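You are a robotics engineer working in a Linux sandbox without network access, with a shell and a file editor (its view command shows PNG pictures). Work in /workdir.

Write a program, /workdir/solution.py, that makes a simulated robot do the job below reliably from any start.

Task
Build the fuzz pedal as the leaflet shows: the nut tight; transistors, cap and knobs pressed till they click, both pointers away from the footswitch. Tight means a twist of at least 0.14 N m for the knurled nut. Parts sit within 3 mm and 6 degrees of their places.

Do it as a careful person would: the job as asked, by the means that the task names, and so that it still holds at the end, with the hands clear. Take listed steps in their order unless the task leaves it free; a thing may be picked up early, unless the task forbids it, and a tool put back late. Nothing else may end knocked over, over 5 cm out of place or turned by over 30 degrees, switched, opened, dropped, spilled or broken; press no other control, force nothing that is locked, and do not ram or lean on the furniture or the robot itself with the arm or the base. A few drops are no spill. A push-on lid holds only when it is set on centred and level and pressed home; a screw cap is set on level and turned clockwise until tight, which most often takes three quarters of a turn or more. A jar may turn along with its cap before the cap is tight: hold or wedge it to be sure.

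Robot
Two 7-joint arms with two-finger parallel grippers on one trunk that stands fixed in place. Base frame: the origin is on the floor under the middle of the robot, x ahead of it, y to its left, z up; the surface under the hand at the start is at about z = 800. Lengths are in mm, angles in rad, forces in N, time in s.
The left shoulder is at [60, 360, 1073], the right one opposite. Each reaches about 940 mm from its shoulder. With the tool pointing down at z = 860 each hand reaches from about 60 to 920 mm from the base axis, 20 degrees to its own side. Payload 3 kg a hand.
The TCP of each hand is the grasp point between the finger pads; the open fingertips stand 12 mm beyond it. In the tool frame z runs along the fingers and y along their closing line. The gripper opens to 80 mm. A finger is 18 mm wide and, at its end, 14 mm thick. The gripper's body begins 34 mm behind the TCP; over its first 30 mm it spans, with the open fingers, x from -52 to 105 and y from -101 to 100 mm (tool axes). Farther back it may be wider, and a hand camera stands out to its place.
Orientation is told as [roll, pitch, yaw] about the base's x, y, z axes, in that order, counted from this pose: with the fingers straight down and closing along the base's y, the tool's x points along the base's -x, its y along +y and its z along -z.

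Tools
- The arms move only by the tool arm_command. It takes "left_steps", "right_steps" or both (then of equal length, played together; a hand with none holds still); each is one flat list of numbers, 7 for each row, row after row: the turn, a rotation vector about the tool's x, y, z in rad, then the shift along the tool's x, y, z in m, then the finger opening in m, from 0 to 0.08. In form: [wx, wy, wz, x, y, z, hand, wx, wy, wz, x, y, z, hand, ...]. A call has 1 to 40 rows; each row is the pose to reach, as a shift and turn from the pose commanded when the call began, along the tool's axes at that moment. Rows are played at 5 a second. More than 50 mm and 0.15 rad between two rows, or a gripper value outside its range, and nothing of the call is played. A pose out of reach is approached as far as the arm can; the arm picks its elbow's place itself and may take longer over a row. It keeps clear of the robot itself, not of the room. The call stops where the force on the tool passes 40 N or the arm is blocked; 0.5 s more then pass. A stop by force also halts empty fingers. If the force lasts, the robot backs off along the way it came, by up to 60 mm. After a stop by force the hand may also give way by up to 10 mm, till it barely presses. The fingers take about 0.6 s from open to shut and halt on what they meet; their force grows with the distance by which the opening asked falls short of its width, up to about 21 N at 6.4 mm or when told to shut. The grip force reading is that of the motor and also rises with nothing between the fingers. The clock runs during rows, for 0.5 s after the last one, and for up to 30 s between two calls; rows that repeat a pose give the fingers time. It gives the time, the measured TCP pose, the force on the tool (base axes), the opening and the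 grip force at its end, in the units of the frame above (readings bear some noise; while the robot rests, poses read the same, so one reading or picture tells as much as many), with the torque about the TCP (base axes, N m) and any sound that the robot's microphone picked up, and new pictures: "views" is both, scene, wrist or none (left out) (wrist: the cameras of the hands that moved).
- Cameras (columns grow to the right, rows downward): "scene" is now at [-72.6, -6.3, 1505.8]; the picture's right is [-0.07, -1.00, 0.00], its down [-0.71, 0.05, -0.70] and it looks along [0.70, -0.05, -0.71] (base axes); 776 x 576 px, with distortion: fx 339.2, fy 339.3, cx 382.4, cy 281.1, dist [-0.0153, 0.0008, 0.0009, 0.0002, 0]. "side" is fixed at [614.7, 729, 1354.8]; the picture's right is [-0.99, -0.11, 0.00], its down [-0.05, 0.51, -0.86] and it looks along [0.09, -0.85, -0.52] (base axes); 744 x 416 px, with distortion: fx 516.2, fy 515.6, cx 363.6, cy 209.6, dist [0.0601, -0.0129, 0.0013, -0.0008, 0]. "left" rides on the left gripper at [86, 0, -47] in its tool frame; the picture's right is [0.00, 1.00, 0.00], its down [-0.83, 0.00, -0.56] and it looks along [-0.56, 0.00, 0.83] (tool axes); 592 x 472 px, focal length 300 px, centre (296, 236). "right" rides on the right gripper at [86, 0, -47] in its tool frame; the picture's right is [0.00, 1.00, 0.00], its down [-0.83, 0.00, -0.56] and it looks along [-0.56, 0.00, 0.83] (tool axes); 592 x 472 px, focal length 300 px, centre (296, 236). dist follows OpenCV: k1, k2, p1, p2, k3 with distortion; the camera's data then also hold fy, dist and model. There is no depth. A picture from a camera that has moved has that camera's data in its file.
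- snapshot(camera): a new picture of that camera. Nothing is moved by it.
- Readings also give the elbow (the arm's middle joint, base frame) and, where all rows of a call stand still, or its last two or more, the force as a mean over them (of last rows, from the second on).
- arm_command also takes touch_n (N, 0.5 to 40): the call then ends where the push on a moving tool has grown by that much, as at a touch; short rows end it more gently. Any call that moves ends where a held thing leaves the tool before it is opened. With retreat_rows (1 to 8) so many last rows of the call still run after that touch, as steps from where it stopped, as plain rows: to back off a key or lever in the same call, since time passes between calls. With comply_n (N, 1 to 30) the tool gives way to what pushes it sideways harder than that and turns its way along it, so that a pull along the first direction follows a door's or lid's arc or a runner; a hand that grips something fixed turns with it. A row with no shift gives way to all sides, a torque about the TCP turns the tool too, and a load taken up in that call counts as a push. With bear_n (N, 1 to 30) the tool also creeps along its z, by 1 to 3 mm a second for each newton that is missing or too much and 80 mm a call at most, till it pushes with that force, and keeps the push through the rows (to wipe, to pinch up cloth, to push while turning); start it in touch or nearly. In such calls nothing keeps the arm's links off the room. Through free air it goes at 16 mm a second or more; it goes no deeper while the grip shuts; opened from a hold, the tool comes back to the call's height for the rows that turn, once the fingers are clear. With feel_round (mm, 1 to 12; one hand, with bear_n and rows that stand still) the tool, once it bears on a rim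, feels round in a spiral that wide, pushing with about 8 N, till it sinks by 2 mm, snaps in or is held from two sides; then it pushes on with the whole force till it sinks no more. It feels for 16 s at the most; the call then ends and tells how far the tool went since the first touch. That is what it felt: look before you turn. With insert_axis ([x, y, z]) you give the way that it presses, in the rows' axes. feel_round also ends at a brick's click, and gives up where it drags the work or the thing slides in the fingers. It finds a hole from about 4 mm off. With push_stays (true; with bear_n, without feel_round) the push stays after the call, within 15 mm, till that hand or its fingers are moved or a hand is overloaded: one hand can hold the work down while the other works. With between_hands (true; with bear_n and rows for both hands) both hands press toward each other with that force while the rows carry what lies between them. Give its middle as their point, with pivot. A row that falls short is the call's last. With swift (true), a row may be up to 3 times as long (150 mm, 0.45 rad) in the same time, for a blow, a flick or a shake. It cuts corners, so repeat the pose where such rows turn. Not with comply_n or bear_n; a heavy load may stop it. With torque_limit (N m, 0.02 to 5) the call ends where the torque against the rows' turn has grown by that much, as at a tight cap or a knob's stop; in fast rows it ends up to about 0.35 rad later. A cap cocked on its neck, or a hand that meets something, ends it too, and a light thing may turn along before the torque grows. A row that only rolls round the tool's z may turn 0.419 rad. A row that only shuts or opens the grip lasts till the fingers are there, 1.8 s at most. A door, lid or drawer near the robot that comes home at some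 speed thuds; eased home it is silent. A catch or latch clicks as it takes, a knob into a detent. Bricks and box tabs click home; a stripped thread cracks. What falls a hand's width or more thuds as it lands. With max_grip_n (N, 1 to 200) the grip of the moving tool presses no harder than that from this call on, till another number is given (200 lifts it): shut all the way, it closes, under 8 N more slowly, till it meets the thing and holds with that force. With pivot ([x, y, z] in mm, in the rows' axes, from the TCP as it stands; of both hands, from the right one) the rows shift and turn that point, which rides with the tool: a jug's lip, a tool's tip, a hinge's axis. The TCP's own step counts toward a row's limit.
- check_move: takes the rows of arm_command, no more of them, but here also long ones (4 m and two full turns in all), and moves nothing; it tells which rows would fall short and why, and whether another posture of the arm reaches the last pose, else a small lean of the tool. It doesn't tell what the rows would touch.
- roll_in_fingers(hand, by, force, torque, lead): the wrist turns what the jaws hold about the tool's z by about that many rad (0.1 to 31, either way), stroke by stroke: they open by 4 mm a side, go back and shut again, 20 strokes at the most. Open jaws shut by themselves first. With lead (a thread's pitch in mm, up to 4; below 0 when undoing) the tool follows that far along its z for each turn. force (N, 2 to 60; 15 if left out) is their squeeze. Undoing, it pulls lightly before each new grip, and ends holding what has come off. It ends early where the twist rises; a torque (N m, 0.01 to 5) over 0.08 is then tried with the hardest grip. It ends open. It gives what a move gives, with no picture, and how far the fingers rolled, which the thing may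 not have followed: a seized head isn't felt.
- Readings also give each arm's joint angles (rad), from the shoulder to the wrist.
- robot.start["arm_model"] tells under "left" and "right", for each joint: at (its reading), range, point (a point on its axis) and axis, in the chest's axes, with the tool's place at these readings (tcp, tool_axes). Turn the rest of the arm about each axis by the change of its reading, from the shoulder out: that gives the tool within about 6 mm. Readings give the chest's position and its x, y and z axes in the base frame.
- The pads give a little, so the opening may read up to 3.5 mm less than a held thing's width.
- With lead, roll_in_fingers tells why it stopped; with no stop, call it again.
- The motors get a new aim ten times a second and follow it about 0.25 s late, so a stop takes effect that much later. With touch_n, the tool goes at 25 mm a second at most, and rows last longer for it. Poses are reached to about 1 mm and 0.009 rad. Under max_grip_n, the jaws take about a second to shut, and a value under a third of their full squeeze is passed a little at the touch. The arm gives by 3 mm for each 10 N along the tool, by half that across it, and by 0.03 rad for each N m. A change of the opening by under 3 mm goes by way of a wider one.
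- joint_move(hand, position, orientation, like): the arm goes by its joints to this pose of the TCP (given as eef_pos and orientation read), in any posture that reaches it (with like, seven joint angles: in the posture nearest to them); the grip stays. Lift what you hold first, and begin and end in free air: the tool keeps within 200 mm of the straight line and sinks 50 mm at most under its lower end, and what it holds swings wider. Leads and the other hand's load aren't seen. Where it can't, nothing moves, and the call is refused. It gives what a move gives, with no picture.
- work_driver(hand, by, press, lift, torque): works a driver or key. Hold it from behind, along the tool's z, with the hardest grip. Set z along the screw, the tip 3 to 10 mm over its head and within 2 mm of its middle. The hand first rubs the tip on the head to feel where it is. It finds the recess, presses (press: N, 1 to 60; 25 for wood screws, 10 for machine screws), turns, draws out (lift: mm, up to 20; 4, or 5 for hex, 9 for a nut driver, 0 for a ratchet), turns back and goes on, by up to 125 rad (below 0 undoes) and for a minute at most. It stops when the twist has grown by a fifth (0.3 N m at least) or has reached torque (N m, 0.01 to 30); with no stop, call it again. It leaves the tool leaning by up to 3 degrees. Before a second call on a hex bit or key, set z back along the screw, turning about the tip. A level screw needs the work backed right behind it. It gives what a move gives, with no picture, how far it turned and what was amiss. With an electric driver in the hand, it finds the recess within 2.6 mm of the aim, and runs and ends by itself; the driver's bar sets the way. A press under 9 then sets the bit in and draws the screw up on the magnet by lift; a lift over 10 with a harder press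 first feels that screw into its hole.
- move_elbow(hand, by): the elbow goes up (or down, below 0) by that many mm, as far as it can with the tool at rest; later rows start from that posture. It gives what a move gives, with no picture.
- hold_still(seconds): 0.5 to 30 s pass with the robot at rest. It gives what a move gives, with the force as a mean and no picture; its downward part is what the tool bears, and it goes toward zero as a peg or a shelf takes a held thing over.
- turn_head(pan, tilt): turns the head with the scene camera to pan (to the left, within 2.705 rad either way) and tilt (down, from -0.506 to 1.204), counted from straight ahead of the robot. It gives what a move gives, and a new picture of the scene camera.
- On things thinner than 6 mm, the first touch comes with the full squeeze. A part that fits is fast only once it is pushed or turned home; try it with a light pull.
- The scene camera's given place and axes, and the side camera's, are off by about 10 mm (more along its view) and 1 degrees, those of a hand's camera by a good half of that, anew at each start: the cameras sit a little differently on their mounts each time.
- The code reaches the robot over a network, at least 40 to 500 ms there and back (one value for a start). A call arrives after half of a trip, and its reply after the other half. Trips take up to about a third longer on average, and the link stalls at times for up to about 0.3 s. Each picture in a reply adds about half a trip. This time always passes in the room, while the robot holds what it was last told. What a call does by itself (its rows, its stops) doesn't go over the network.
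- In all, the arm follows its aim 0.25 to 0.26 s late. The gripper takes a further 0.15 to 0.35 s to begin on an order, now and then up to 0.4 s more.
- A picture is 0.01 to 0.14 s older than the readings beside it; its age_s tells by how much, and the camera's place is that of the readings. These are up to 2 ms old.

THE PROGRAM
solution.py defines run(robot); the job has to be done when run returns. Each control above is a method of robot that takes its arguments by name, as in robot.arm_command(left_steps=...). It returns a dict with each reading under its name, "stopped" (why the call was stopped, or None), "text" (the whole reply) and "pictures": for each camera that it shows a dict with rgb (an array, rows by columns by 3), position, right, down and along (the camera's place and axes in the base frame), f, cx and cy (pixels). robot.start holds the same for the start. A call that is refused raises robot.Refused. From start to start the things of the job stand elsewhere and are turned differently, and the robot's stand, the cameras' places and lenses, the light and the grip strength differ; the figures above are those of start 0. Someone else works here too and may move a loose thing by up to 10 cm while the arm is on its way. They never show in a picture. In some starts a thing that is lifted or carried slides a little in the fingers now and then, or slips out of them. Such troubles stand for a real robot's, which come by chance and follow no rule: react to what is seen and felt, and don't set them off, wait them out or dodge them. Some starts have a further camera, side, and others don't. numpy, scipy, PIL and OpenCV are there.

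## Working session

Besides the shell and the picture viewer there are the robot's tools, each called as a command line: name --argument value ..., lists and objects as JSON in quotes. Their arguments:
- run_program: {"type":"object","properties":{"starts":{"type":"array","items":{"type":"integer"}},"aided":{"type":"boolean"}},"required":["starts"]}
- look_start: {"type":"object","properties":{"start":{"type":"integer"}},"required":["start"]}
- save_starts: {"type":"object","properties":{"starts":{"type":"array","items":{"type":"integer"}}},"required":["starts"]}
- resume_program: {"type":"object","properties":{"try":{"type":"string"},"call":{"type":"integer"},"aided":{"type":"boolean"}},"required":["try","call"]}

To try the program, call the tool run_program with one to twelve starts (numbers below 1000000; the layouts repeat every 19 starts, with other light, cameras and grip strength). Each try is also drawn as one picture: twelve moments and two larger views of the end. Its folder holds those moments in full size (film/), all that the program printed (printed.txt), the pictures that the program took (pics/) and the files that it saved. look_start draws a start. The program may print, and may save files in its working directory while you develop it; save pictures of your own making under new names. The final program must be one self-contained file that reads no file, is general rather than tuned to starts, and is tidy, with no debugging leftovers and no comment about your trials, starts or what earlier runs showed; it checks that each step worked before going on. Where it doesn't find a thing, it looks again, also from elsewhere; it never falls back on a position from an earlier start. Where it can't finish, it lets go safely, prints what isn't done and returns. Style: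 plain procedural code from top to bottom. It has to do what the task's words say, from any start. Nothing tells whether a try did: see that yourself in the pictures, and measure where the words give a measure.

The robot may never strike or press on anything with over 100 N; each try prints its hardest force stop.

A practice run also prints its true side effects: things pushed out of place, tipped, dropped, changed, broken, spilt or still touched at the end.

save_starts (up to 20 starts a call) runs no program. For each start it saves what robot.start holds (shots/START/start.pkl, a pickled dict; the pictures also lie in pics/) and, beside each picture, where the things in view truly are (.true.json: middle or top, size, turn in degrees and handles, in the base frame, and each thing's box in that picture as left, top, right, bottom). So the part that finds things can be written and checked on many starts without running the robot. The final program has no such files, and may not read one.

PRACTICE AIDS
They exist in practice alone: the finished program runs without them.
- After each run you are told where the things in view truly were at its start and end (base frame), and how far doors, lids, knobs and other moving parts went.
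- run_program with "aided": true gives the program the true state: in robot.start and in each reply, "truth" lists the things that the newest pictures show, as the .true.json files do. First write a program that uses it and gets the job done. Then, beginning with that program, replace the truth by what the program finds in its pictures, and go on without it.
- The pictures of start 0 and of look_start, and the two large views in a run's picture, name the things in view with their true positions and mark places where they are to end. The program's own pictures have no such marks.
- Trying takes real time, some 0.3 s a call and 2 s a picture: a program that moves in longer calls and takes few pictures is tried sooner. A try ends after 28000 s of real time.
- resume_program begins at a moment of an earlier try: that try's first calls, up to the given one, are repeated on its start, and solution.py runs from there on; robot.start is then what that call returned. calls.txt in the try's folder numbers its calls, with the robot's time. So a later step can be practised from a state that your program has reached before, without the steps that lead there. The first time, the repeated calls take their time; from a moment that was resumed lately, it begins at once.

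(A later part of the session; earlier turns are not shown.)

```bash
cd /workdir; cat src/60_find.py src/65_track.py
```

```text
# ---------------------------------------------------------------- finding the parts

LYING = 1.665


def ground_under(points):
    local = np.abs(apply(inverse(state['parts']['mat']), points))
    return np.where((local[..., 0] < 100) & (local[..., 1] < 260), MAT_Z, TABLE_Z)


def colour_spots(name, views, centre, extent, count, taken=()):
    """The places (and turns) round the centre where the pictures show a lone patch of the part's colour and size,
    outside the parts that are named as taken."""
    model = shape_of(name)
    commonest = max(sorted(set(model['colours'])), key=list(model['colours']).count)
    colours = {'mat': ['teal'], 'battery': ['black', 'yellow', 'cream']}.get(name, [commonest])
    length, breadth, height = model['size']
    step = float(np.clip(min(length, breadth) / 12, 1.5, 5))
    grid = np.stack(np.meshgrid(*[np.arange(-half, half, step) for half in extent], [0.0], indexing='ij'), -1)[:, :, 0] + centre
    lift = {'mat': 0, 'base': 8, 'board': 10, 'cover': 30}.get(name, 0.6 * height)
    grid[..., 2] = MAT_Z if name == 'mat' else ndimage.median_filter(state['support'][cells(grid)], int(16 / step)) + lift
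    total, seen = np.zeros((2,) + grid.shape[:2], np.float32)
    for view in views:
        pixels = project(view, grid)
        free = (sample(open_pixels(view), pixels)[..., 0] > 250) * (250 / np.linalg.norm(grid - camera(view)[:3, 3], axis=2)) ** 3
        total += free * np.max([likeness(sample(view['rgb'], pixels), view['hand'], colour) for colour in colours], 0)
        seen += free
    yaws = np.arange(0, np.pi, np.pi / 24) if max(length, breadth) > 30 else np.zeros(1)
    half = int((np.hypot(length, breadth) / 2 + 10) / step)
    offsets = np.stack(np.meshgrid(*[np.arange(-half, half + 1) * step] * 2, [0.0], indexing='ij'), -1)[:, :, 0]
    scores = []
    for yaw in yaws:
        local = np.abs(apply(spin(-yaw), offsets))
        if len(yaws) > 1:
            outside, sectors = np.maximum(local[..., 0] - length / 2, local[..., 1] - breadth / 2), [True]
        else:
            outside = np.linalg.norm(local, axis=2) - breadth / 2
            sectors = [np.cos(heading(offsets) - angle) ** 2 > 0.75 for angle in np.arange(6) * np.pi / 6]
        inside, rings = outside < 0, [(outside > 3) & (outside < 10) & sector for sector in sectors]
        scores.append(np.min([cv2.filter2D(total / (seen + 0.3), -1, np.float32(inside / inside.sum() - ring / ring.sum()))
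                              for ring in rings], 0))
    best = np.max(scores, 0) * (state['clutter'][cells(grid)] < TALL_Z)
    for other in taken:
        local = np.abs(apply(inverse(state['parts'][other]), grid) - shape_of(other)['middle'])[..., :2]
        best[(local < shape_of(other)['size'][:2] / 2 + 2).all(2)] = 0
    spots = []
    while len(spots) < count and best.max() > 0.06:
        at = np.unravel_index(np.argmax(best), best.shape)
        spots.append(pose_of(grid[at]) @ spin(yaws[np.argmax(np.array(scores)[:, at[0], at[1]])]))
        best[np.linalg.norm(grid - grid[at], axis=2) < max(0.8 * breadth, 14)] = 0
    return spots


def find_mat(views):
    """Finds the work board by its blue-green mat, and takes that colour as each camera's reference."""
    for spot in colour_spots('mat', views, np.array([700.0, 0, 0]), (350, 600), 1):
        pose = spot @ spin(np.pi * (spot[0, 0] < 0))
        pose = refine('mat', pose, views, (8, 5, 3, 2, 1), SLIDING)
        points = apply(pose, box_points((-80, 80), (-240, 240), (0, 0), 12))
        for hand in HANDS:
            colours = np.vstack([sample(view['rgb'], project(view, points))[in_sight(view, points, 'mat')]
                                 for view in views if view['hand'] == hand])
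            state['tint'][hand] = np.median(tones(colours[likeness(colours, hand, 'teal') > 0.3]), 0)
        state['parts']['mat'] = pose


def edge_and_colour_maps(view, name, centre, radius, blur):
    """A patch of the picture as maps of edge direction and of each of the part's colours; blank where it is hidden."""
    eye = camera(view)
    distance = np.linalg.norm(centre - eye[:3, 3])
    aim = unit(centre - eye[:3, 3])
    across = unit(np.cross(eye[:3, 1], aim))
    axes = np.array([across, np.cross(aim, across)])
    steps = np.arange(-radius, radius, 0.6 * blur)
    points = centre + steps[None, :, None] * axes[0] + steps[:, None, None] * axes[1]
    softened = cv2.GaussianBlur(view['rgb'], (0, 0), max(0.3 * blur * view['lens'][0, 0] / distance, 0.3))
    rgb = sample(softened, project(view, points)).astype(np.float32)
    coarse = points[::3, ::3] - eye[:3, 3]
    coarse = eye[:3, 3] + coarse * np.minimum((centre[2] - eye[2, 3]) / coarse[..., 2:], 1)
    shown = cv2.resize(np.float32(in_sight(view, coarse.reshape(-1, 3), name)).reshape(coarse.shape[:2]), rgb.shape[:2])
    dx, dy = cv2.Sobel(rgb, -1, 1, 0, scale=0.25), cv2.Sobel(rgb, -1, 0, 1, scale=0.25)
    strength = (dx * dx + dy * dy).sum(2) + (4 + 0.12 * rgb.mean(2)) ** 2
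    maps = {'edge': np.dstack([(dy * dy - dx * dx).sum(2) / strength, -2 * (dx * dy).sum(2) / strength])}
    maps.update({colour: likeness(rgb, view['hand'], colour)[..., None] - 0.3 for colour in set(shape_of(name)['colours'])})
    maps = {key: cv2.GaussianBlur(np.float32(image * shown[..., None]), (0, 0), 1.0) for key, image in maps.items()}

    def pixels(places):
        rays = places - eye[:3, 3]
        return np.float32((rays @ axes.T * distance / (rays @ aim)[:, None] + radius) / (0.6 * blur))
    return maps, pixels


def search(name, poses, shifts, views, blur):
    """The poses, each moved by the shift that suits the pictures best, the best first."""
    model = shape_of(name)
    centre = middle_of(name, poses).mean(0) + shifts.mean(0)
    radius = np.linalg.norm(model['size']) / 2 + np.linalg.norm(shifts - shifts.mean(0), axis=1).max() + 6
    scores = np.zeros((len(poses), len(shifts)))
    for view in views:
        maps, pixels = edge_and_colour_maps(view, name, centre, radius, blur)
        moves = (pixels(centre + shifts) - pixels(centre[None]))[:, None]
        for score, pose in zip(scores, poses):
            points, pieces, lengths = outline(model, eye_in(pose, view))
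            spots = pixels(apply(pose, points))
            angles = 2 * heading(pixels(apply(pose, points + pieces)) - spots)
            weights = np.float32(np.c_[np.cos(angles), np.sin(angles)] * lengths[:, None])
            score += sample(maps['edge'], spots + moves).reshape(len(shifts), -1) @ weights.ravel()
            points, colours, areas = surface(model, eye_in(pose, view))
            for colour in set(colours):
                these = colours == colour
                found = sample(maps[colour], pixels(apply(pose, points[these])) + moves)[..., 0]
                score += found @ areas[these] / (2 * model['spacing'])
    return (pose_of(shifts[scores.argmax(1)]) @ poses)[np.argsort(-scores.max(1))]


def resting_turns(name, yaw):
    """The ways in which the part may lie."""
    around = np.arange(24) * np.pi / 12
    if name in ('base', 'board', 'cover', 'battery'):
        yaws = around if name == 'battery' else yaw + np.add.outer([0, np.pi], [-0.14, -0.07, 0, 0.07, 0.14]).ravel()
        tilts = ((0, 0), (0.35, 0), (-0.35, 0), (0, 0.35), (0, -0.35), (np.pi / 2, 0), (-np.pi / 2, 0), (np.pi, 0))
        return (spin(yaws)[:, None] @ pose_of(turn=np.c_[tilts, [0] * 8][:1 if name == 'base' else 8])).reshape(-1, 4, 4)
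    tilts = pitch(np.array([0.4, 0.75, np.pi / 2] if name == 'nut' else [0.4, 0.75, 1.65, 2.5]))
    tilted = (spin(around)[:, None] @ tilts).reshape(-1, 4, 4)
    return np.concatenate([spin(around if 'knob' in name else around[:1]), tilted] + [DOWN[None]] * (name != 'nut'))


def grid_of(xs, ys, zs):
    return np.array(list(itertools.product(xs, ys, zs)), float)


def rested(name, pose, tilt, views):
    """The fit of a part that stands level or lies at this tilt: on the ground, if it is near it."""
    model = shape_of(name)
    axis = np.cross(UP, pose[:3, 2])
    turn = pose_of(turn=unit(axis) * (tilt - tilt_of(pose))) @ pose_of(turn=turn_of(pose))
    pose = pose_of(middle_of(name, pose)) @ turn @ pose_of(-model['middle'])
    gap = apply(pose, model['corners'])[:, 2].min() - state['support'][cells(middle_of(name, pose))]
    if abs(gap) < 2:
        return refine(name, raised(pose, -gap), views, spreads=SLIDING)
    return refine(name, pose, views, spreads=(99, 99, 99, 1e-4, 1e-4, 9))


def sunk(name, pose):
    """Whether the part would lie mostly within what is known to be under it."""
    skin = apply(pose, shape_of(name)['skin'][:, 0])
    return np.median(state['support'][cells(skin)]) > skin[:, 2].mean()


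def best_fit(name, poses, views, guesses):
    """Fits the guesses, the first few poses that differ from each other, and the first of each tilt.

    Returns the best fit and its agreement with the pictures."""
    axes = slice(2, 3) if shape_of(name)['size'].max() < 30 else slice(0, 3)
    fits, tilts = [], []
    while len(poses):
        fits.append(refine(name, poses[0], views, (4, 2.5, 1.5, 1, 0.7)))
        tilts.append(tilt_of(poses[0]))
        poses = poses[np.abs(poses - poses[0])[:, :3, axes].max((1, 2)) > 0.28]
        if len(fits) >= 3:
            poses = poses[np.abs(np.subtract.outer(tilt_of(poses), tilts)).min(1) > 0.5]
    fits += [refine(name, pose, views, (4, 2.5, 1.5, 1, 0.7)) for pose in guesses]
    marks = [(0, 0, -np.inf) if sunk(name, pose) else agreement(name, pose, views) for pose in fits]
    pose, mark = max(zip(fits, marks), key=lambda fit: fit[1][2])
    for tilt in (0, LYING) if 'transistor' in name else (0,):
        if abs(tilt_of(pose) - tilt) < 0.2:
            resting = rested(name, pose, tilt, views)
            resting_mark = agreement(name, resting, views)
            if resting_mark[0] > mark[0] - 0.1:
                return resting, resting_mark
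    return pose, mark


def fit_at(name, spot, views, *guesses):
    """The part's pose near a spot on the bench or at a guessed pose, and how well the pictures bear it out."""
    model = shape_of(name)
    centre = spot[:3, 3]
    blur = float(np.clip(model['size'].max() / 15, 1.2, 2.5))
    poses = resting_turns(name, heading(spot[:3, 0])) @ pose_of(-model['middle'])
    grounds = np.sort(state['support'][cells(centre + ring_points(model['size'].max() / 2, 0, 12))])[:-2]
    lowest = apply(poses, model['corners'])[..., 2].min(1)
    poses = pose_of(np.c_[np.tile(centre[:2], (len(poses), 1)), grounds.min() - lowest]) @ poses
    offsets = np.arange(-5, 6) * blur
    lifts = np.arange(0, np.ptp(grounds) + (10 if name in ('board', 'battery') else 4), 2.9)
    return best_fit(name, search(name, poses, grid_of(offsets, offsets, lifts), views[::2], blur), views, guesses)


def best_views(name, centre, views, count=5):
    """The nearest pictures that show the place freely."""
    points = centre + ring_points(shape_of(name)['size'].max() / 2.5, 0, 8)
    costs = [np.linalg.norm(camera(view)[:3, 3] - centre) / (in_sight(view, points, name).mean() ** 2 + 0.01) for view in views]
    return [views[i] for i in np.argsort(costs)[:count]]


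# ---------------------------------------------------------------- keeping track of the parts

# In the leaflet's order: what each part sits on, its pose there, how much higher it rests before it is
# pressed or screwed home, and the height above that from which it has to be well centred.
SEATS = {'board': ('base', pose_of((BOARD_X, 0, 13.6)), 0, 9),
         'transistor 1': ('board', pose_of((SOCKET_X, PAIR_Y[0], 3)), 5, 2.5),
         'transistor 2': ('board', pose_of((SOCKET_X, PAIR_Y[1], 3)), 5, 2.5),
         'battery': ('base', pose_of((CRADLE_X, -0.3, 7.9)) @ spin(np.pi / 2), 0, 7),
         'cover': ('base', pose_of((0, 0, 7.9)), 0, 14),
         'nut': ('base', pose_of((SWITCH_X, 0, 42)), 6, 6),
         'cap': ('base', pose_of((SWITCH_X, 0, 60)), 1, 8),
         'cream knob': ('board', pose_of((POT_X, PAIR_Y[0], 30.2)), 1, 10),
         'blue knob': ('board', pose_of((POT_X, PAIR_Y[1], 30.2)), 1, 10)}
TRANSISTORS = ('transistor 1', 'transistor 2')
PRESSED_ON = ('cap', 'cream knob', 'blue knob')
ANY_TURN = TRANSISTORS + ('nut', 'cap')
SEARCH_ORDER = ('base', 'cover', 'board', 'blue knob', 'cream knob', 'nut', 'cap', 'battery') + TRANSISTORS
STATIONS = ((-30, -130, 0), (130, -130, 0), (130, 170, 0), (-30, 170, 0))
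PLAY = (0.3, 0.3, 0.05, 0.003, 0.003, 0.01)


def seat_of(name):
    """Where the part rests when it is set on, before any pressing or screwing."""
    host, pose, loose, _ = SEATS[name]
    return state['parts'][host] @ raised(pose, loose)


def find(name, views, around=None):
    """Searches these pictures for a part, on the whole bench or round one place, and there on the pedal too.

    Places where a close look has failed count less."""
    state['parts'].pop(name, None)
    update_heights()
    others = [other for other in state['parts'] if other != 'mat']
    if around is None:
        spots = colour_spots(name, views, apply(state['parts']['mat'], [(50, 0, 0)])[0], (220, 420), 12, others)
    else:
        spots = colour_spots(name, views, around, (150, 150), 8, [other for other in others if shape_of(other)['size'].max() < 30])
    best, found = 0.45, None
    for spot in spots:
        pose, marks = fit_at(name, spot, best_views(name, spot[:3, 3], views))
        place = middle_of(name, pose)
        doubts = sum(shape is shape_of(name) and np.linalg.norm(doubted - place) < 14 for shape, doubted in state['doubts'])
        score = min(marks[0], 0.35 + marks[1]) - 0.1 * doubts
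        log('   spot', name, place.round(), int(np.degrees(tilt_of(pose))), np.round(marks, 2))  #DBG
        if score > best and all(np.linalg.norm(middle_of(other) - place) > 8 for other in others):
            best, found = score, pose
        if best > 0.68:
            break
    if found is not None:
        state['parts'][name] = found
    return found is not None


def survey(robot, earlier=()):
    """Looks over the whole bench and finds all parts that aren't fitted yet. Returns the pictures.

    Earlier pairs of the same scene serve to calibrate the cameras and to complete the map."""
    pairs = list(earlier)
    for station in apply(state['parts']['mat'], STATIONS):
        pairs += look(robot, station + state['random'].uniform(-30, 30, 3) * [1, 1, 0] * (not earlier), 235)
    views = sum(pairs, [])
    if earlier:
        calibrate(views)
        for view in views:
            view.pop('layer', None)
    wanted = [name for name in SEARCH_ORDER if name not in state['fitted'] or name not in state['parts']]
    for name in wanted:
        state['parts'].pop(name, None)
    for name in wanted:
        find(name, views)
    if earlier:
        state['clutter'][:] = 0
    note_clutter(pairs)
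    log('survey', [(name[:4], *middle_of(name).round().astype(int), int(np.degrees(tilt_of(state['parts'][name])))) if name in state['parts'] else name for name in wanted])  #DBG
    dump('survey', pairs=pairs)  #DBG
    return views


def look_closely(robot, name):
    """Measures the pose of a loose part. Tells whether it is where it was thought to be."""
    known, centre = state['parts'][name], middle_of(name)
    pairs = look(robot, centre, 115 + 0.35 * shape_of(name)['size'].max(), name)
    views = sum(pairs, [])
    pose, marks = known, (0, 0)
    update_heights(without=name)
    for _ in range(2 * (len(pairs) == 2)):
        start = middle_of(name, pose)
        pose, marks = fit_at(name, pose_of(start) @ spin(heading(pose[:3, 0])), views, pose)
        if np.linalg.norm(middle_of(name, pose) - start) < 3:
            break
    log(' locate', name, middle_of(name, pose).round(1), 'tilt', int(np.degrees(tilt_of(pose))), 'yaw', round(np.degrees(heading(pose[:3, 0])), 1), np.round(marks, 2), 'off', (middle_of(name, pose) - centre).round(1), truth(name))  #DBG
    dump('locate', name=name, pairs=pairs, pose=pose)  #DBG
    if marks[0] < 0.5 or marks[1] < 0.25:
        state['doubts'].append((shape_of(name), centre))
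        return False
    state['parts'][name] = pose
    note_clutter(pairs, centre)
    return True


def locate(robot, name):
    """Finds a loose part: where it was, else round the place where it was last seen, else anywhere on the bench."""
    if name in state['parts']:
        if look_closely(robot, name):
            return True
        lose(name)
    for around in [state['last seen'][name]] * (name in state['last seen']) + [None]:
        views = survey(robot) if around is None else sum(look(robot, np.r_[around[:2], MAT_Z], 235), [])
        dump('search', name=name, views=views, pose=pose_of(around)) if around is not None else 0  #DBG
        for _ in range(3):
            if (name in state['parts'] or find(name, views, around)) and look_closely(robot, name):
                return True
            if state['parts'].pop(name, None) is None:
                break
    return False


def sits(name):
    """Whether the part's measured pose is that of its seat."""
    offset = inverse(seat_of(name)) @ state['parts'][name]
    turn = tilt_of(offset) / 2 if name in ANY_TURN else np.linalg.norm(turn_of(offset))
    return np.linalg.norm(offset[:2, 3]) < (1.5 if name in TRANSISTORS else 2.5) and offset[2, 3] < 2.5 and turn < 0.09


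def is_home(name):
    """Whether the part has gone down most of the way that it is to be pressed or screwed."""
    return (inverse(seat_of(name)) @ state['parts'][name])[2, 3] < 2.3 - SEATS[name][2]


def measure_fitted(name, views):
    """Renews the pose of a part on the pedal. Tells whether it sits in its place, as far as these pictures can show."""
    known, model = state['parts'][name], shape_of(name)
    if not any(in_sight(view, apply(known, model['corners']), name).mean() > 0.25 for view in views):
        return True
    fits = [refine(name, raised(known, -drop), views, (4, 2.5, 1.5, 1, 0.7)) for drop in {0, SEATS[name][2]}]
    pose, marks = max(((pose, agreement(name, pose, views)) for pose in fits), key=lambda fit: fit[1][2])
    state['parts'][name] = pose
    offset = inverse(seat_of(name)) @ pose
    log(' inspect', name, offset[:3, 3].round(1), np.degrees(turn_of(offset)).round(1), np.round(marks, 2), sits(name), truth(name))  #DBG
    if marks[0] < 0.45 or not sits(name):
        return False
    if not SEATS[name][2]:
        state['parts'][name] = seat_of(name) @ pose_of(offset[:3, 3] * [1, 1, 0], turn_of(offset) * UP)
    return True


def inspect(robot, *names):
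    """Renews the pedal's pose from a close look. The named parts, and those that lie loose in the open pedal,
    count as fitted only if they sit in their places."""
    parts, fitted = state['parts'], state['fitted']
    views = sum(look(robot, np.mean([middle_of(name) for name in ('base',) + names[:1]], 0), 150, *names[:1]), [])
    anchor = 'cover' if 'cover' in fitted else 'base'
    pose = refine(anchor, parts[anchor], views, (9, 6, 4, 2.5, 1.5, 1, 0.7), (99, 99, 99, 1e-4, 1e-4, 9))
    shift = raised(pose, parts[anchor][2, 3] - pose[2, 3]) @ inverse(parts[anchor])
    log(' assembly', np.round(agreement(anchor, pose, views)[0], 2), (pose[:3, 3] - parts[anchor][:3, 3]).round(1), (shift @ parts['base'])[:3, 3].round(1), round(np.degrees(heading((shift @ parts['base'])[:3, 0])), 1), truth('base'))  #DBG
    parts.update({name: shift @ parts[name] for name in fitted})
    if anchor == 'cover':
        parts.update({name: refine(name, parts[name], views, spreads=PLAY) for name in ('base', 'board')})
    for name in SEATS:
        if name in names or (name in fitted and 'cover' not in fitted + list(names)):
            if name in fitted:
                fitted.remove(name)
            if measure_fitted(name, views):
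                fitted.append(name)
    dump('inspect', name=(names or ('base',))[0], views=views, pose=parts[(names or ('base',))[0]])  #DBG
    update_heights()
```

```bash
cd /workdir; cat src/70_grasp.py src/80_handle.py
```

```text
# ---------------------------------------------------------------- planning grasps

IMPOSSIBLE = 50.0
RELEASE = 7.5


def patch(xs, zs):
    return grid_of(np.linspace(*xs, 2 + int(np.ptp(xs))), [0], np.linspace(*zs, 2 + int(2 * np.ptp(zs))))


def grip(uses, span, sides, xs, zs, avoid=((0, 0), (99, 99)), frame=np.eye(4)):
    """A way to hold a part: the pads close along the frame's y, from one of so many sides, on the patch xs by zs,
    and keep off the patch to avoid."""
    middle = [np.mean(xs), 0, np.mean(zs)]
    return {'uses': uses, 'span': span, 'sides': sides, 'frame': frame @ pose_of(middle),
            'patch': patch(xs, zs) - middle, 'avoid': patch(*avoid) - middle}


def end_grip(height, radius):
    return grip(['rest'], height, 2, (-radius, radius), (-radius, radius), frame=pose_of((0, 0, height / 2), (np.pi / 2, 0, 0)))


BOTH_USES = ['seat', 'rest']
GRIPS = {'board': [grip(BOTH_USES, 48.2, 2, (-6, 6), (-1.5, 2.5)), grip(BOTH_USES, 34.9, 2, (POT_X - 3, POT_X + 3), (15, 36))],
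         'cover': [grip(BOTH_USES, 58.2, 2, (-7, 7), (17, 32))],
         'battery': [grip(BOTH_USES, 48.3, 2, (-7.5, 7.5), (4, 9), frame=pose_of((0.35, 0, 0)) @ spin(np.pi / 2)),
                     grip(['rest'], 25.6, 2, (-7.5, 7.5), (3, 13))],
         'transistor': [grip(BOTH_USES, 9.2, 720, (0, 0), (8, 16), ((-3.5, 3.5), (5.6, 6.4))),
                        grip(['pass'], 4.2, 720, (0, 0), (1, 3.5), ((-30, 30), (5.6, 7))), end_grip(16, 1.5)],
         'nut': [grip(BOTH_USES, 21.5, 720, (0, 0), (1.5, 9)), end_grip(9.6, 7)],
         'cap': [grip(BOTH_USES, 22, 720, (0, 0), (1.5, 9)), end_grip(12.7, 5)],
         'knob': [grip(BOTH_USES, 19.8, 720, (0, 0), (5, 16), ((-6, 6), (0, 3))), end_grip(16.8, 6)]}
# Side, lean, shift across and along the pads, clearance, two slips of alignment, turn on the seat.
GRASP_BOUNDS = ((-0.1, 1.1), (-np.pi, np.pi), (-8, 8), (0, 14), (5, 14), (-1, 1), (-1, 1), (-3.5, 3.5))


def grips_of(name):
    return next(grips for kind, grips in GRIPS.items() if kind in name)


def lean_of(poses):
    return angle_between(poses[..., :3, 2], -UP)


def backed(pose, distance):
    """The pose drawn back upward, square to the closing line, so that the pads slide past what is between them."""
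    closing = pose[:3, 1]
    return pose_of(distance * unit(UP - closing * closing[2])) @ pose


def minimise(cost, bounds, effort=12):
    """Improves many random points by trial steps, keeping ever fewer of them. Returns the best as a row, and its cost."""
    random, (low, high) = state['random'], np.transpose(bounds)
    points = random.uniform(low, high, (40 * effort ** 2, len(low)))
    costs = np.concatenate([cost(batch) for batch in np.split(points, effort)])
    for keep in np.geomspace(10 * effort, 1, effort + 2).round().astype(int):
        order = np.argsort(costs)[:keep]
        size = (20 * effort // keep, keep, len(low))
        steps = random.normal(size=size) * 0.1 ** random.uniform(0.7, 2.3, size[:2] + (1,)) * (random.random(size) < 0.5)
        trials = np.clip(points[order] + steps * (high - low), low, high)
        family, marks = np.vstack([points[None, order], trials]), np.vstack([costs[order], cost(np.vstack(trials)).reshape(-1, keep)])
        points, costs = family[marks.argmin(0), np.arange(keep)], marks.min(0)
    return points, costs[0]


def limit(excess):
    return np.where(excess > 0, IMPOSSIBLE + excess, 0)


def pose_costs(hand, poses, shut, opened):
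    """How ill each pose suits a hand whose fingers move between two openings."""
    angles, beyond = solve_joints(hand, poses)
    fingers = np.minimum(*(room_under(apply(poses, finger_points(opening))) for opening in (shut, opened)))
    body = room_under(apply(poses, BODY_POINTS))
    excess = np.maximum([beyond, 1 - fingers[0], 2 - body[0], -arm_room(hand, angles)], 0).sum(0)
    strain = 0.6 * np.maximum(1.1 - angles[:, 3], 0) + 0.3 * np.maximum(np.abs(angles[:, 6] - MIDDLE_ROLL) - 2.2, 0)
    return limit(excess) + strain + 0.05 * np.clip(-fingers[1], 0, 10) + 0.1 * np.clip(-body[1], 0, 15)


def landing_costs(name, placed):
    """How ill a part lands from these poses: a transistor is laid on its side, all else stood upright."""
    return 1.5 * (tilt_of(placed) - LYING * ('transistor' in name)) ** 2


def grasps_of(way, x):
    """For rows of grasp figures: the tool's pose on the part once held and while it closes, the opening, and the hold's cost."""
    side, lean, across, along, clearance = x[:, :5].T
    slips = 0.7 * (x[:, 5:7] - np.clip(x[:, 5:7], -0.5, 0.5))
    frames = way['frame'] @ spin(2 * np.pi * np.round(side * way['sides']) / way['sides'])
    pads = pitch(lean) @ DOWN @ pose_of(np.c_[-across, 0 * across, -along])

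    def depth(points):
        across, _, along = np.moveaxis(apply(inverse(pads), points), -1, 0)
        return np.min([9 - np.abs(across), along + 4.5, TIP - along], 0)
    share = np.clip(depth(way['patch']) - 0.5, 0, 1).mean(1)
    slip = np.abs(slips).sum(1)
    costs = (limit(np.maximum(20 * (0.33 - share), depth(way['avoid']).max(1) + 1)) + 1.5 * (1 - share) ** 2 + 0.3 * (1 - share)
             + 0.03 * np.abs(across) + 0.01 * np.abs(along - 5) + 0.04 * (14 - clearance) + 6 * slip)
    closing = frames @ pose_of(turn=np.c_[slips[:, 0], 0 * slip, slips[:, 1]]) @ pads
    return frames @ pads, closing, way['span'] + clearance + 20 * slip, costs


def holding_costs(name, use, loads):
    """How ill each pose in the hand suits the use, wherever the part is to go."""
    skin = shape_of(name)['skin'][:, 0]
    skin = apply(loads, skin[::len(skin) // 100 + 1])
    costs = limit((-skin[..., 2] - 30 - 0.2 * np.abs(skin[..., 0])).max(1))
    lean = np.arctan2(loads[:, 0, 2], -loads[:, 2, 2])
    if use == 'seat':
        return costs + limit(30 * (np.abs(lean) - 0.7)) + 2 * lean ** 2 + ('knob' in name) * 5 * np.maximum(-lean - 0.1, 0)
    if use == 'pass':
        return costs + limit(30 * (np.abs(np.abs(lean) - 1.8) - 0.4)) + 2
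    leans = np.linspace(-0.44, 0.8, 12)[:, None]
    return costs + 5 + (landing_costs(name, pitch(leans) @ DOWN @ loads) + 0.3 * leans ** 2).min(0)


def seating_poses(name, loads, turns):
    return seat_of(name) @ spin(turns * (name in ANY_TURN)) @ inverse(loads)


def grasp_costs(hand, name, way, use, x):
    pose = state['parts'][name]
    grasps, closing, opening, costs = grasps_of(way, x)
    picks = pose @ closing
    costs += 1.2 * lean_of(picks) ** 2 + 6 * (use == 'seat' and tilt_of(pose) > 0.2 and 'transistor' not in name)
    costs += limit(30 * np.maximum(lean_of(picks) - 1, np.abs(picks[:, 2, 1]) - 0.4))
    live = costs < IMPOSSIBLE
    if live.any():
        costs[live] += holding_costs(name, use, inverse(grasps[live]))
    live = costs < IMPOSSIBLE
    if live.any():
        costs[live] += pose_costs(hand, picks[live], way['span'], opening[live])
    if live.any() and use == 'seat':
        costs[live] += pose_costs(hand, seating_poses(name, inverse(grasps[live]), x[live, 7]), way['span'], way['span'] + RELEASE)
    return costs + 10 * IMPOSSIBLE * ~live


def plan_grasp(name, uses=('seat', 'pass', 'rest')):
    """The best way to take the part: to seat it, else to pass it to the other hand, else to set it down better."""
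    update_heights(without=name)
    best = {'cost': IMPOSSIBLE}
    for (use, least), way, hand in itertools.product((('seat', 0), ('pass', 2.2), ('rest', 5.1)), grips_of(name), HANDS):
        if use in uses and use in way['uses'] and best['cost'] > least and np.linalg.norm(middle_of(name) - shoulder(hand)) < 990:
            x, cost = minimise(lambda x: grasp_costs(hand, name, way, use, x), GRASP_BOUNDS)
            if cost < best['cost']:
                (grasp,), (closing,), (opening,), _ = grasps_of(way, x)
                best = {'cost': cost, 'hand': hand, 'use': use, 'grasp': grasp, 'closing': closing, 'span': way['span'], 'opening': opening}
    update_heights()
    return best if 'hand' in best else None


# ---------------------------------------------------------------- handling the parts

RUN_IN = np.array([9, 5, 2.5, 1, 0])
NUDGES = ((0, 0, 0), (0.9, 0, 0), (-0.9, 0, 0), (0, 0.9, 0), (0, -0.9, 0))
SLIDES = ((0, 0), (3.5, 0), (7, 0), (1.5, 0.17), (1.5, -0.17))


def squeeze(robot, hand, span):
    """Shuts the fingers gently, then fully. Tells whether they hold something of this width."""
    set_opening(robot, hand, 0, max_grip_n=6)
    follow(robot, hand, [tool_pose(hand)] * 4, max_grip_n=200)
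    log('  grip', hand, span, width(hand), state['reading'][hand + '_grip_force'])  #DBG
    return max(span - 3.5, 1.5) < width(hand) < span + 2


def release(robot, hand, clearance=RELEASE):
    """Opens the fingers and draws them up and away."""
    state['held'].pop(hand, None)
    set_opening(robot, hand, width(hand) + 1.5 + clearance)
    move(robot, hand, backed(tool_pose(hand), 35), 9)
    update_heights()


def pick(robot, name, plan):
    """Takes the part up, unless it has been moved meanwhile. Tells whether the hand holds it."""
    hand, pose = plan['hand'], state['parts'][name]
    goal = pose @ plan['closing']
    if not travel(robot, hand, backed(goal, 32), plan['opening']):
        return False
    views = [photo(robot, hand)]
    seen = refine(name, pose, views, (4, 2.5, 1.5, 1, 0.7), SLIDING)
    marks, moved = agreement(name, seen, views), np.linalg.norm(middle_of(name, seen) - middle_of(name))
    log('  over', name, np.round(marks, 2), round(moved, 2))  #DBG
    dump('over', name=name, views=views, pose=seen)  #DBG
    if marks[0] < 0.3 or moved > 1.2:
        return False
    stopped = approach(robot, hand, goal, (20, 9, 4, 0), 1.5, 4, unit(goal[:3, 3] - backed(goal, 1)[:3, 3]))
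    log('  down', stopped, round(miss(hand, goal), 2))  #DBG
    if miss(hand, goal) > 2.8:
        move(robot, hand, backed(tool_pose(hand), 35), 9)
        return False
    if not squeeze(robot, hand, plan['span']) and not (plan['use'] == 'rest' and width(hand) > 2):
        release(robot, hand, plan['opening'] - width(hand) - 1.5)
        return False
    offset = inverse(tool_pose(hand)) @ goal
    state['held'][hand] = name, pose_of(offset[:3, 3] * [1, 0, 1], turn_of(offset) * [0, 1, 0]) @ inverse(plan['grasp'])
    bed = (modelled_heights([name]) > TABLE_Z) * (apply(pose, shape_of(name)['corners'])[:, 2].min() - 2)
    state['clutter'] = np.maximum(state['clutter'], bed * (bed > MAT_Z + 2))
    update_heights()
    move(robot, hand, backed(tool_pose(hand), 40), 7)
    return hand in state['held']


def set_down(robot, hand):
    """Puts what the hand holds on a roomy place on the mat, not too far away."""
    name, load = state['held'][hand]
    model = shape_of(name)
    room = cv2.distanceTransform(np.uint8(np.abs(state['heights'][0] - MAT_Z) < 2), cv2.DIST_L2, 5)

    def landings(x):
        spots = apply(state['parts']['mat'], np.c_[x[:, :2], 0 * x[:, 0]])
        leaning = spin(x[:, 2]) @ pitch(x[:, 3]) @ DOWN
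        corners = apply(leaning @ load, model['corners'])
        bottom = corners[..., 2].min(1)
        lowest = np.minimum(bottom, apply(leaning, finger_points(0))[..., 2].min(1) - 1.2)
        tools = pose_of(spots - np.c_[corners[..., :2].mean(1), lowest]) @ leaning
        costs = (landing_costs(name, tools @ load) + 0.3 * x[:, 3] ** 2 + 0.3 * (bottom - lowest)
                 + 0.005 * np.linalg.norm(spots[:, :2] - (560, 0), axis=1) + 0.08 * np.maximum(model['size'].max() / 2 + 45 - room[cells(spots)], 0))
        return tools, costs + pose_costs(hand, tools, width(hand), width(hand) + 18)
    x, cost = minimise(lambda x: landings(x)[1], ((-80, 80), (-235, 235), (-3.5, 3.5), (-0.5, 0.85)))
    goal = landings(x)[0][0]
    log('  set down', name, x[0].round(2), round(cost, 1), round(np.degrees(tilt_of(goal @ load))))  #DBG
    if travel(robot, hand, raised(goal, 30)):
        approach(robot, hand, goal, (18, 10, -0.3), 0.8, 2.5)
    release(robot, hand, 16)


def hand_over(robot, giver):
    """Passes a transistor that is held by its peg to the other hand. Returns the hand that holds it by its can, or None."""
    (name, load), taker = state['held'][giver], other_hand(giver)
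    can = grips_of(name)[0]

    def taking_costs(x):
        grasps, _, _, costs = grasps_of(can, x)
        seats = seating_poses(name, inverse(grasps), x[:, 7])
        return costs + holding_costs(name, 'seat', inverse(grasps)) + pose_costs(taker, seats, can['span'], can['span'] + RELEASE)
    x, cost = minimise(taking_costs, ((0, 0), (-0.5, 0), (-2, 2), (0, 8), (14, 14), (0, 0), (0, 0), (-3.5, 3.5)))
    grasp = grasps_of(can, x)[0][0]
    grasp = spin(heading(load[2, :3]) - heading(grasp[:3, 0])) @ grasp
    up, side = -unit(load[2, :3] + grasp[:3, 2]), SIDE[giver] * unit(grasp[:3, 2] - load[2, :3])
    upright = pose_of(turn=Rotation.from_matrix([np.cross(side, up), side, up]).as_rotvec())

    def meeting_costs(x):
        meetings = pose_of(x[:, :3], x[:, 3:]) @ upright
        return (pose_costs(giver, meetings @ inverse(load), 4, 12) + pose_costs(taker, meetings @ grasp, 9, 24)
                + pose_costs(taker, meetings @ grasp @ pose_of((0, 0, -150)), 24, 24) + np.sum(x[:, 3:] ** 2, 1))
    x, meeting_cost = minimise(meeting_costs, ((520, 680), (-30, 30), (980, 1020), (-0.4, 0.4), (-0.4, 0.4), (-0.9, 0.9)))
    meeting = pose_of(x[0, :3], x[0, 3:]) @ upright
    log('  meeting', x[0].round(2), round(cost, 1), round(meeting_cost, 1))  #DBG
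    if cost + meeting_cost > IMPOSSIBLE or not travel(robot, giver, meeting @ inverse(load)):
        return None
    views = [photo(robot, giver)]
    if travel(robot, taker, meeting @ grasp @ pose_of((0, 0, -150)), 24):
        for shift in ((0, 22, -50), (0, -22, -50), (0, 0, -32)):
            move(robot, taker, meeting @ grasp @ pose_of(shift), 20)
            views.append(photo(robot, taker))
    pose = refine(name, tool_pose(giver) @ load, views, (6, 4, 2.5, 1.5, 1, 0.7), (9, 9, 9, 0.5, 0.5, 0.5))
    marks = agreement(name, pose, views)
    log('  offered', (inverse(tool_pose(giver) @ load) @ pose)[:3, 2:].T.round(2).tolist(), np.round(marks, 2))  #DBG
    dump('offer', name=name, views=views, pose=pose)  #DBG
    taken = False
    if giver in state['held'] and len(views) > 1 and marks[0] > 0.35:
        stopped = approach(robot, taker, pose @ grasp, (24, 14, 8, 4, 2, 0), 1, 4, (pose @ grasp)[:3, 2])
        log('  taking', stopped, round(miss(taker, pose @ grasp), 2))  #DBG
        taken = miss(taker, pose @ grasp) < 2.2 and squeeze(robot, taker, can['span'])
    if taken:
        state['held'].pop(giver, None)
        state['held'][taker] = name, inverse(tool_pose(taker)) @ pose
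    leaver = giver if taken else taker
    set_opening(robot, leaver, 24)
    move(robot, leaver, tool_pose(leaver) @ pose_of((0, 0, -150)), 12)
    travel(robot, leaver, PARKED[leaver])
    return taker if taker in state['held'] else None


def measure_load(robot, hand):
    """Corrects the pose of the held part from a picture, as it may have slid. Tells whether the picture shows it."""
    views = [photo(robot, hand)]
    if hand not in state['held']:
        return False
    (name, load), tool = state['held'][hand], tool_pose(hand)
    spreads = (0.4, 0.2, 1.2, 0.01, 0.04, 0.2 if 'knob' in name else 0.01)
    fits = [refine(name, tool @ pose_of((0, 0, slide)) @ pitch(turn) @ load, views, (8, 5, 3, 2, 1.2, 0.7), spreads, tool)
            for slide, turn in SLIDES]
    shares = np.array([agreement(name, pose, views)[0] for pose in fits])
    pose = fits[np.argmax(shares - 0.08 * np.any(SLIDES, 1))]
    log('  in hand', ((middle_of(name, pose) - middle_of(name, tool @ load)) @ tool[:3, :3]).round(2), np.degrees(turn_of(pose @ inverse(tool @ load)) @ tool[:3, :3]).round(1), np.round(shares, 2), width(hand), middle_of(name, pose).round(1), truth(name))  #DBG
    dump('held', name=name, views=views, pose=pose)  #DBG
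    state['held'][hand] = name, inverse(tool) @ pose
    state['parts'][name] = pose
    return shares.max() > 0.35


def insert(robot, hand):
    """Sets the held part on its seat, presses it in if it is a cap or a knob, and lets go. Tells whether it went on."""
    name, load = state['held'][hand]
    entry, clicks = SEATS[name][3], state['clicks']
    (turn,), cost = minimise(lambda x: pose_costs(hand, seating_poses(name, load, x[:, 0]), width(hand) + 1, width(hand) + 1 + RELEASE),
                             ((-3.5, 3.5),), 3)
    if cost > 3: log('  seating', name, turn.round(2), round(cost, 1))  #DBG
    if not travel(robot, hand, raised(seating_poses(name, load, turn)[0], entry + 14)):
        return False
    step, force = (0.35, 2) if name in TRANSISTORS else (0.8, 4)
    for nudge in NUDGES:
        if not measure_load(robot, hand):
            return False
        load = state['held'][hand][1]
        goal = pose_of(nudge) @ seating_poses(name, load, turn)[0]
        stopped = approach(robot, hand, goal, [*(entry + RUN_IN), -1.5], step, force, point=load[:3, 3])
        if hand not in state['held']:
            return False
        log('  lowered', stopped, ((tool_pose(hand) @ load)[:3, 3] - (goal @ load)[:3, 3]).round(2), truth(name))  #DBG
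        if tool_pose(hand)[2, 3] - goal[2, 3] < (2.5 if name in PRESSED_ON + ('nut',) else 3.7):
            break
        move(robot, hand, raised(goal, entry + 14), 4)
    else:
        return False
    if name in PRESSED_ON and state['clicks'] == clicks:
        stopped = move(robot, hand, raised(tool_pose(hand), -7), 0.6, touch_n=10)
        log('  pressed', stopped, (tool_pose(hand)[:3, 3] - goal[:3, 3]).round(2))  #DBG
    if name in PRESSED_ON and state['clicks'] > clicks:
        state['fastened'].append(name)
    release(robot, hand)
    return name in state['parts']


def press_down(robot, names, force):
    """Presses with the fingertips on one part, or on two side by side."""
    tops = np.array([apply(state['parts'][name], [shape_of(name)['size'] * UP])[0] for name in names])
    opening = max(np.linalg.norm(tops[0, :2] - tops[-1, :2]) - 14.5, 0)
    above = pose_of(np.r_[tops.mean(0)[:2], tops[:, 2].max() + 4]) @ spin(heading(state['parts']['base'][:3, 0]))

    def poses(x):
        return above @ pitch(x[:, 0]) @ spin(np.pi * np.round(x[:, 1])) @ DOWN @ pose_of((0, 0, -TIP))
    plans = {hand: minimise(lambda x: pose_costs(hand, poses(x), opening, opening) + 9 * x[:, 0] ** 2, ((-0.35, 0.35), (0, 1)), 3)
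             for hand in HANDS}
    hand = min(HANDS, key=lambda hand: plans[hand][1])
    goal = poses(plans[hand][0])[0]
    log('  press', names, hand, plans[hand])  #DBG
    if plans[hand][1] < IMPOSSIBLE and travel(robot, hand, raised(goal, 30), opening):
        stopped = approach(robot, hand, goal, (12, 5, 0, -9 - 0.45 * force), 0.6, force)
        log('  pressed', stopped, (tool_pose(hand)[:3, 3] - goal[:3, 3]).round(2), state['reading'][hand + '_ft_force'])  #DBG
        move(robot, hand, raised(tool_pose(hand), 45), 7)


def roll(robot, hand, angle, step, **options):
    """Turns the tool clockwise about its own axis. Tells whether the twist stopped it."""
    count = int(np.ceil(abs(angle) / step))
    stopped = follow(robot, hand, list(tool_pose(hand) @ spin(np.arange(1, count + 1) * angle / count)), **options)
    if options: log('   roll', round(angle, 2), options['torque_limit'], stopped, tool_pose(hand)[:3, 3].round(1), joints(hand)[6], state['reading'][hand + '_torque'], state['reading'][hand + '_ft_force'], width(hand))  #DBG
    return 'torque' in (stopped or '')


def turn_nut(robot, twist):
    """Runs the nut down stroke by stroke, bearing on it so that the pedal stays put. Tells whether it took this twist."""
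    upright = pose_of(seat_of('nut')[:3, 3] + (15.5 - SEATS['nut'][2]) * UP) @ DOWN
    hand = min(HANDS, key=lambda hand: np.linalg.norm(upright[:3, 3] - shoulder(hand)))
    start = upright @ spin(SIDE[hand] * (solve_joints(hand, upright[None])[0][0, 6] - MIDDLE_ROLL) - 2.1)
    if not travel(robot, hand, raised(start, 35), 32):
        return False
    snug = tight = False
    slips = 0
    for stroke in range(18):
        if approach(robot, hand, start, (12, 4, 0) if stroke == 0 else (0, 0), 2, 4) or not squeeze(robot, hand, 21.5):
            break
        begun = joints(hand)[6]
        if snug:
            tight = roll(robot, hand, 0.9, 0.04, bear_n=4, torque_limit=twist)
            snug, slips = False, slips + 1
        else:
            snug = roll(robot, hand, 4.2, 0.2, bear_n=4, torque_limit=0.08)
        if tight or slips == 3:
            break
        set_opening(robot, hand, 32)
        roll(robot, hand, -abs(joints(hand)[6] - begun), 0.4)
    release(robot, hand)
    return tight
```

```bash
cd /workdir; cat src/90_main.py; ls runs | tail -20; df -h . | tail -1
```

```text
# ---------------------------------------------------------------- the job

def move_aside(robot, name):
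    """Brings a loose part to a roomy place on the mat."""
    plan = plan_grasp(name, ['rest']) if locate(robot, name) else None
    log(' ASIDE', name, plan and plan['cost'])  #DBG
    if plan and pick(robot, name, plan):
        set_down(robot, plan['hand'])


def fetch_early(robot):
    """Moves the parts that would be out of reach behind the pedal by the time they are needed."""
    loose, blocked = dict(state['parts']), []
    for name in SEATS:
        if name in loose and name != 'board' and plan_grasp(name) is None:
            blocked.append(name)
        state['parts'][name] = seat_of(name)
    state['parts'] = loose
    update_heights()
    for name in blocked:
        move_aside(robot, name)


def plan_with_room(robot, name):
    """Plans a grasp. If there is none, doubts the low things seen round the part, and then moves its nearest loose neighbour."""
    plan = plan_grasp(name)
    if plan is None:
        near = cv2.dilate(modelled_heights([name]), disc(30)) > TABLE_Z
        state['clutter'][near & (state['clutter'] < MAT_Z + 12)] = 0
        plan = plan_grasp(name)
        log(' NO PLAN', name, plan is not None)  #DBG
    gaps = {other: np.linalg.norm(apply(pose, shape_of(other)['edges'][:, 0]) - middle_of(name), axis=1).min()
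            for other, pose in state['parts'].items() if other not in state['fitted'] + ['mat', name]}
    if plan is None and min(gaps.values(), default=np.inf) < 90:
        move_aside(robot, min(gaps, key=gaps.get))
    return plan


def fit_part(robot, name, attempt):
    """One attempt to bring a part onto its seat, or at least to a place from which that can be done."""
    if not locate(robot, name):
        return
    if attempt > 0:
        inspect(robot, *[name] * bool(sits(name)))
    if next_step() != (fit_part, name):
        return
    plan = plan_with_room(robot, name)
    log(' plan', name, plan and (plan['hand'], plan['use'], round(plan['cost'], 1), plan['span'], round(plan['opening']), round(np.degrees(lean_of(state['parts'][name] @ plan['closing'])))))  #DBG
    if plan is None or not pick(robot, name, plan):
        return
    hand = hand_over(robot, plan['hand']) if plan['use'] == 'pass' else plan['hand']
    if hand is not None and plan['use'] != 'rest' and insert(robot, hand):
        inspect(robot, name)
    for hand in list(state['held']):
        set_down(robot, hand)


def look_again(robot, name, attempt):
    """A part that has clicked home can't be taken off again. If it still looks wrong, that is only noted."""
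    state['parts'][name] = seat_of(name)
    inspect(robot, name)
    if name not in state['fitted']:
        state['fitted'].append(name)
        state['askew'].append(name)


def press_home(robot, name, attempt):
    """Presses a cap or knob till it clicks; the transistors both at once, since the board would tip under one."""
    names, clicks = TRANSISTORS if name in TRANSISTORS else (name,), state['clicks']
    loose = sum(not is_home(each) for each in names)
    press_down(robot, names, min(20 + 6 * attempt, 32))
    inspect(robot, *names)
    if state['clicks'] >= clicks + max(loose, 1) or (name in TRANSISTORS and all(map(is_home, names))):
        state['fastened'] += names


def tighten_nut(robot, name, attempt):
    tight = turn_nut(robot, max(0.185 - 0.015 * attempt, 0.155))
    inspect(robot, name)
    if tight and is_home(name):
        state['fastened'].append(name)


FASTENINGS = {'transistor 2': press_home, 'nut': tighten_nut, 'cap': press_home, 'cream knob': press_home, 'blue knob': press_home}
ATTEMPTS = {fit_part: 10, look_again: 10, press_home: 4, tighten_nut: 4}


def next_step():
    """The first step of the leaflet that isn't done: an action and the part's name."""
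    for name in SEATS:
        if name not in state['fitted']:
            return look_again if name in state['fastened'] else fit_part, name
        if name in FASTENINGS and name not in state['fastened']:
            return FASTENINGS[name], name
    return None


def build(robot):
    """Does the leaflet's steps in their order. Returns what went wrong, or None."""
    high = overview(robot)
    calibrate(sum(high, []))
    find_mat(sum(high, []))
    if 'mat' not in state['parts']:
        return 'the work mat was not found'
    note_clutter(high)
    survey(robot, high)
    if not any(locate(robot, 'base') for _ in range(3)):
        return 'the base was not found'
    fetch_early(robot)
    attempts = {}
    while next_step():
        action, name = step = next_step()
        attempts[step] = attempts.get(step, -1) + 1
        if attempts[step] == ATTEMPTS[action]:
            return f"the {name} could not be {'fitted' if action is fit_part else 'fastened'}"
        log('STEP', action.__name__, name, attempts[step])  #DBG
        action(robot, name, attempts[step])
    return None


def run(robot):
    start_state(robot)
    try:
        trouble = build(robot)
    except robot.Refused as refusal:
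        trouble = f'a move was refused ({refusal})'
    for hand in list(state['held']):
        set_down(robot, hand)
    for hand in HANDS:
        travel(robot, hand, PARKED[hand])
    undone = [name for name in SEATS if name not in state['fitted'] or name in FASTENINGS and name not in state['fastened']]
    print('The pedal is built.' if trouble is None else f"Stopped, as {trouble}. Not done: {', '.join(undone)}.")
    if state['askew']:
        print(f"These have clicked home but look askew: {', '.join(state['askew'])}.")
    log('END', trouble, state['askew'])  #DBG
024_start110
024_start111
024_start113
024_start95
024_start97
024_start99
026_start116
027_start120
027_start126
027_start128
027_start132
028_start0
029_start4
030_start0
031_start0
032_start0
033_start0
033_start11
034_start138
035_start138
/dev/vda        252G  3.3G   78G   4% /
```

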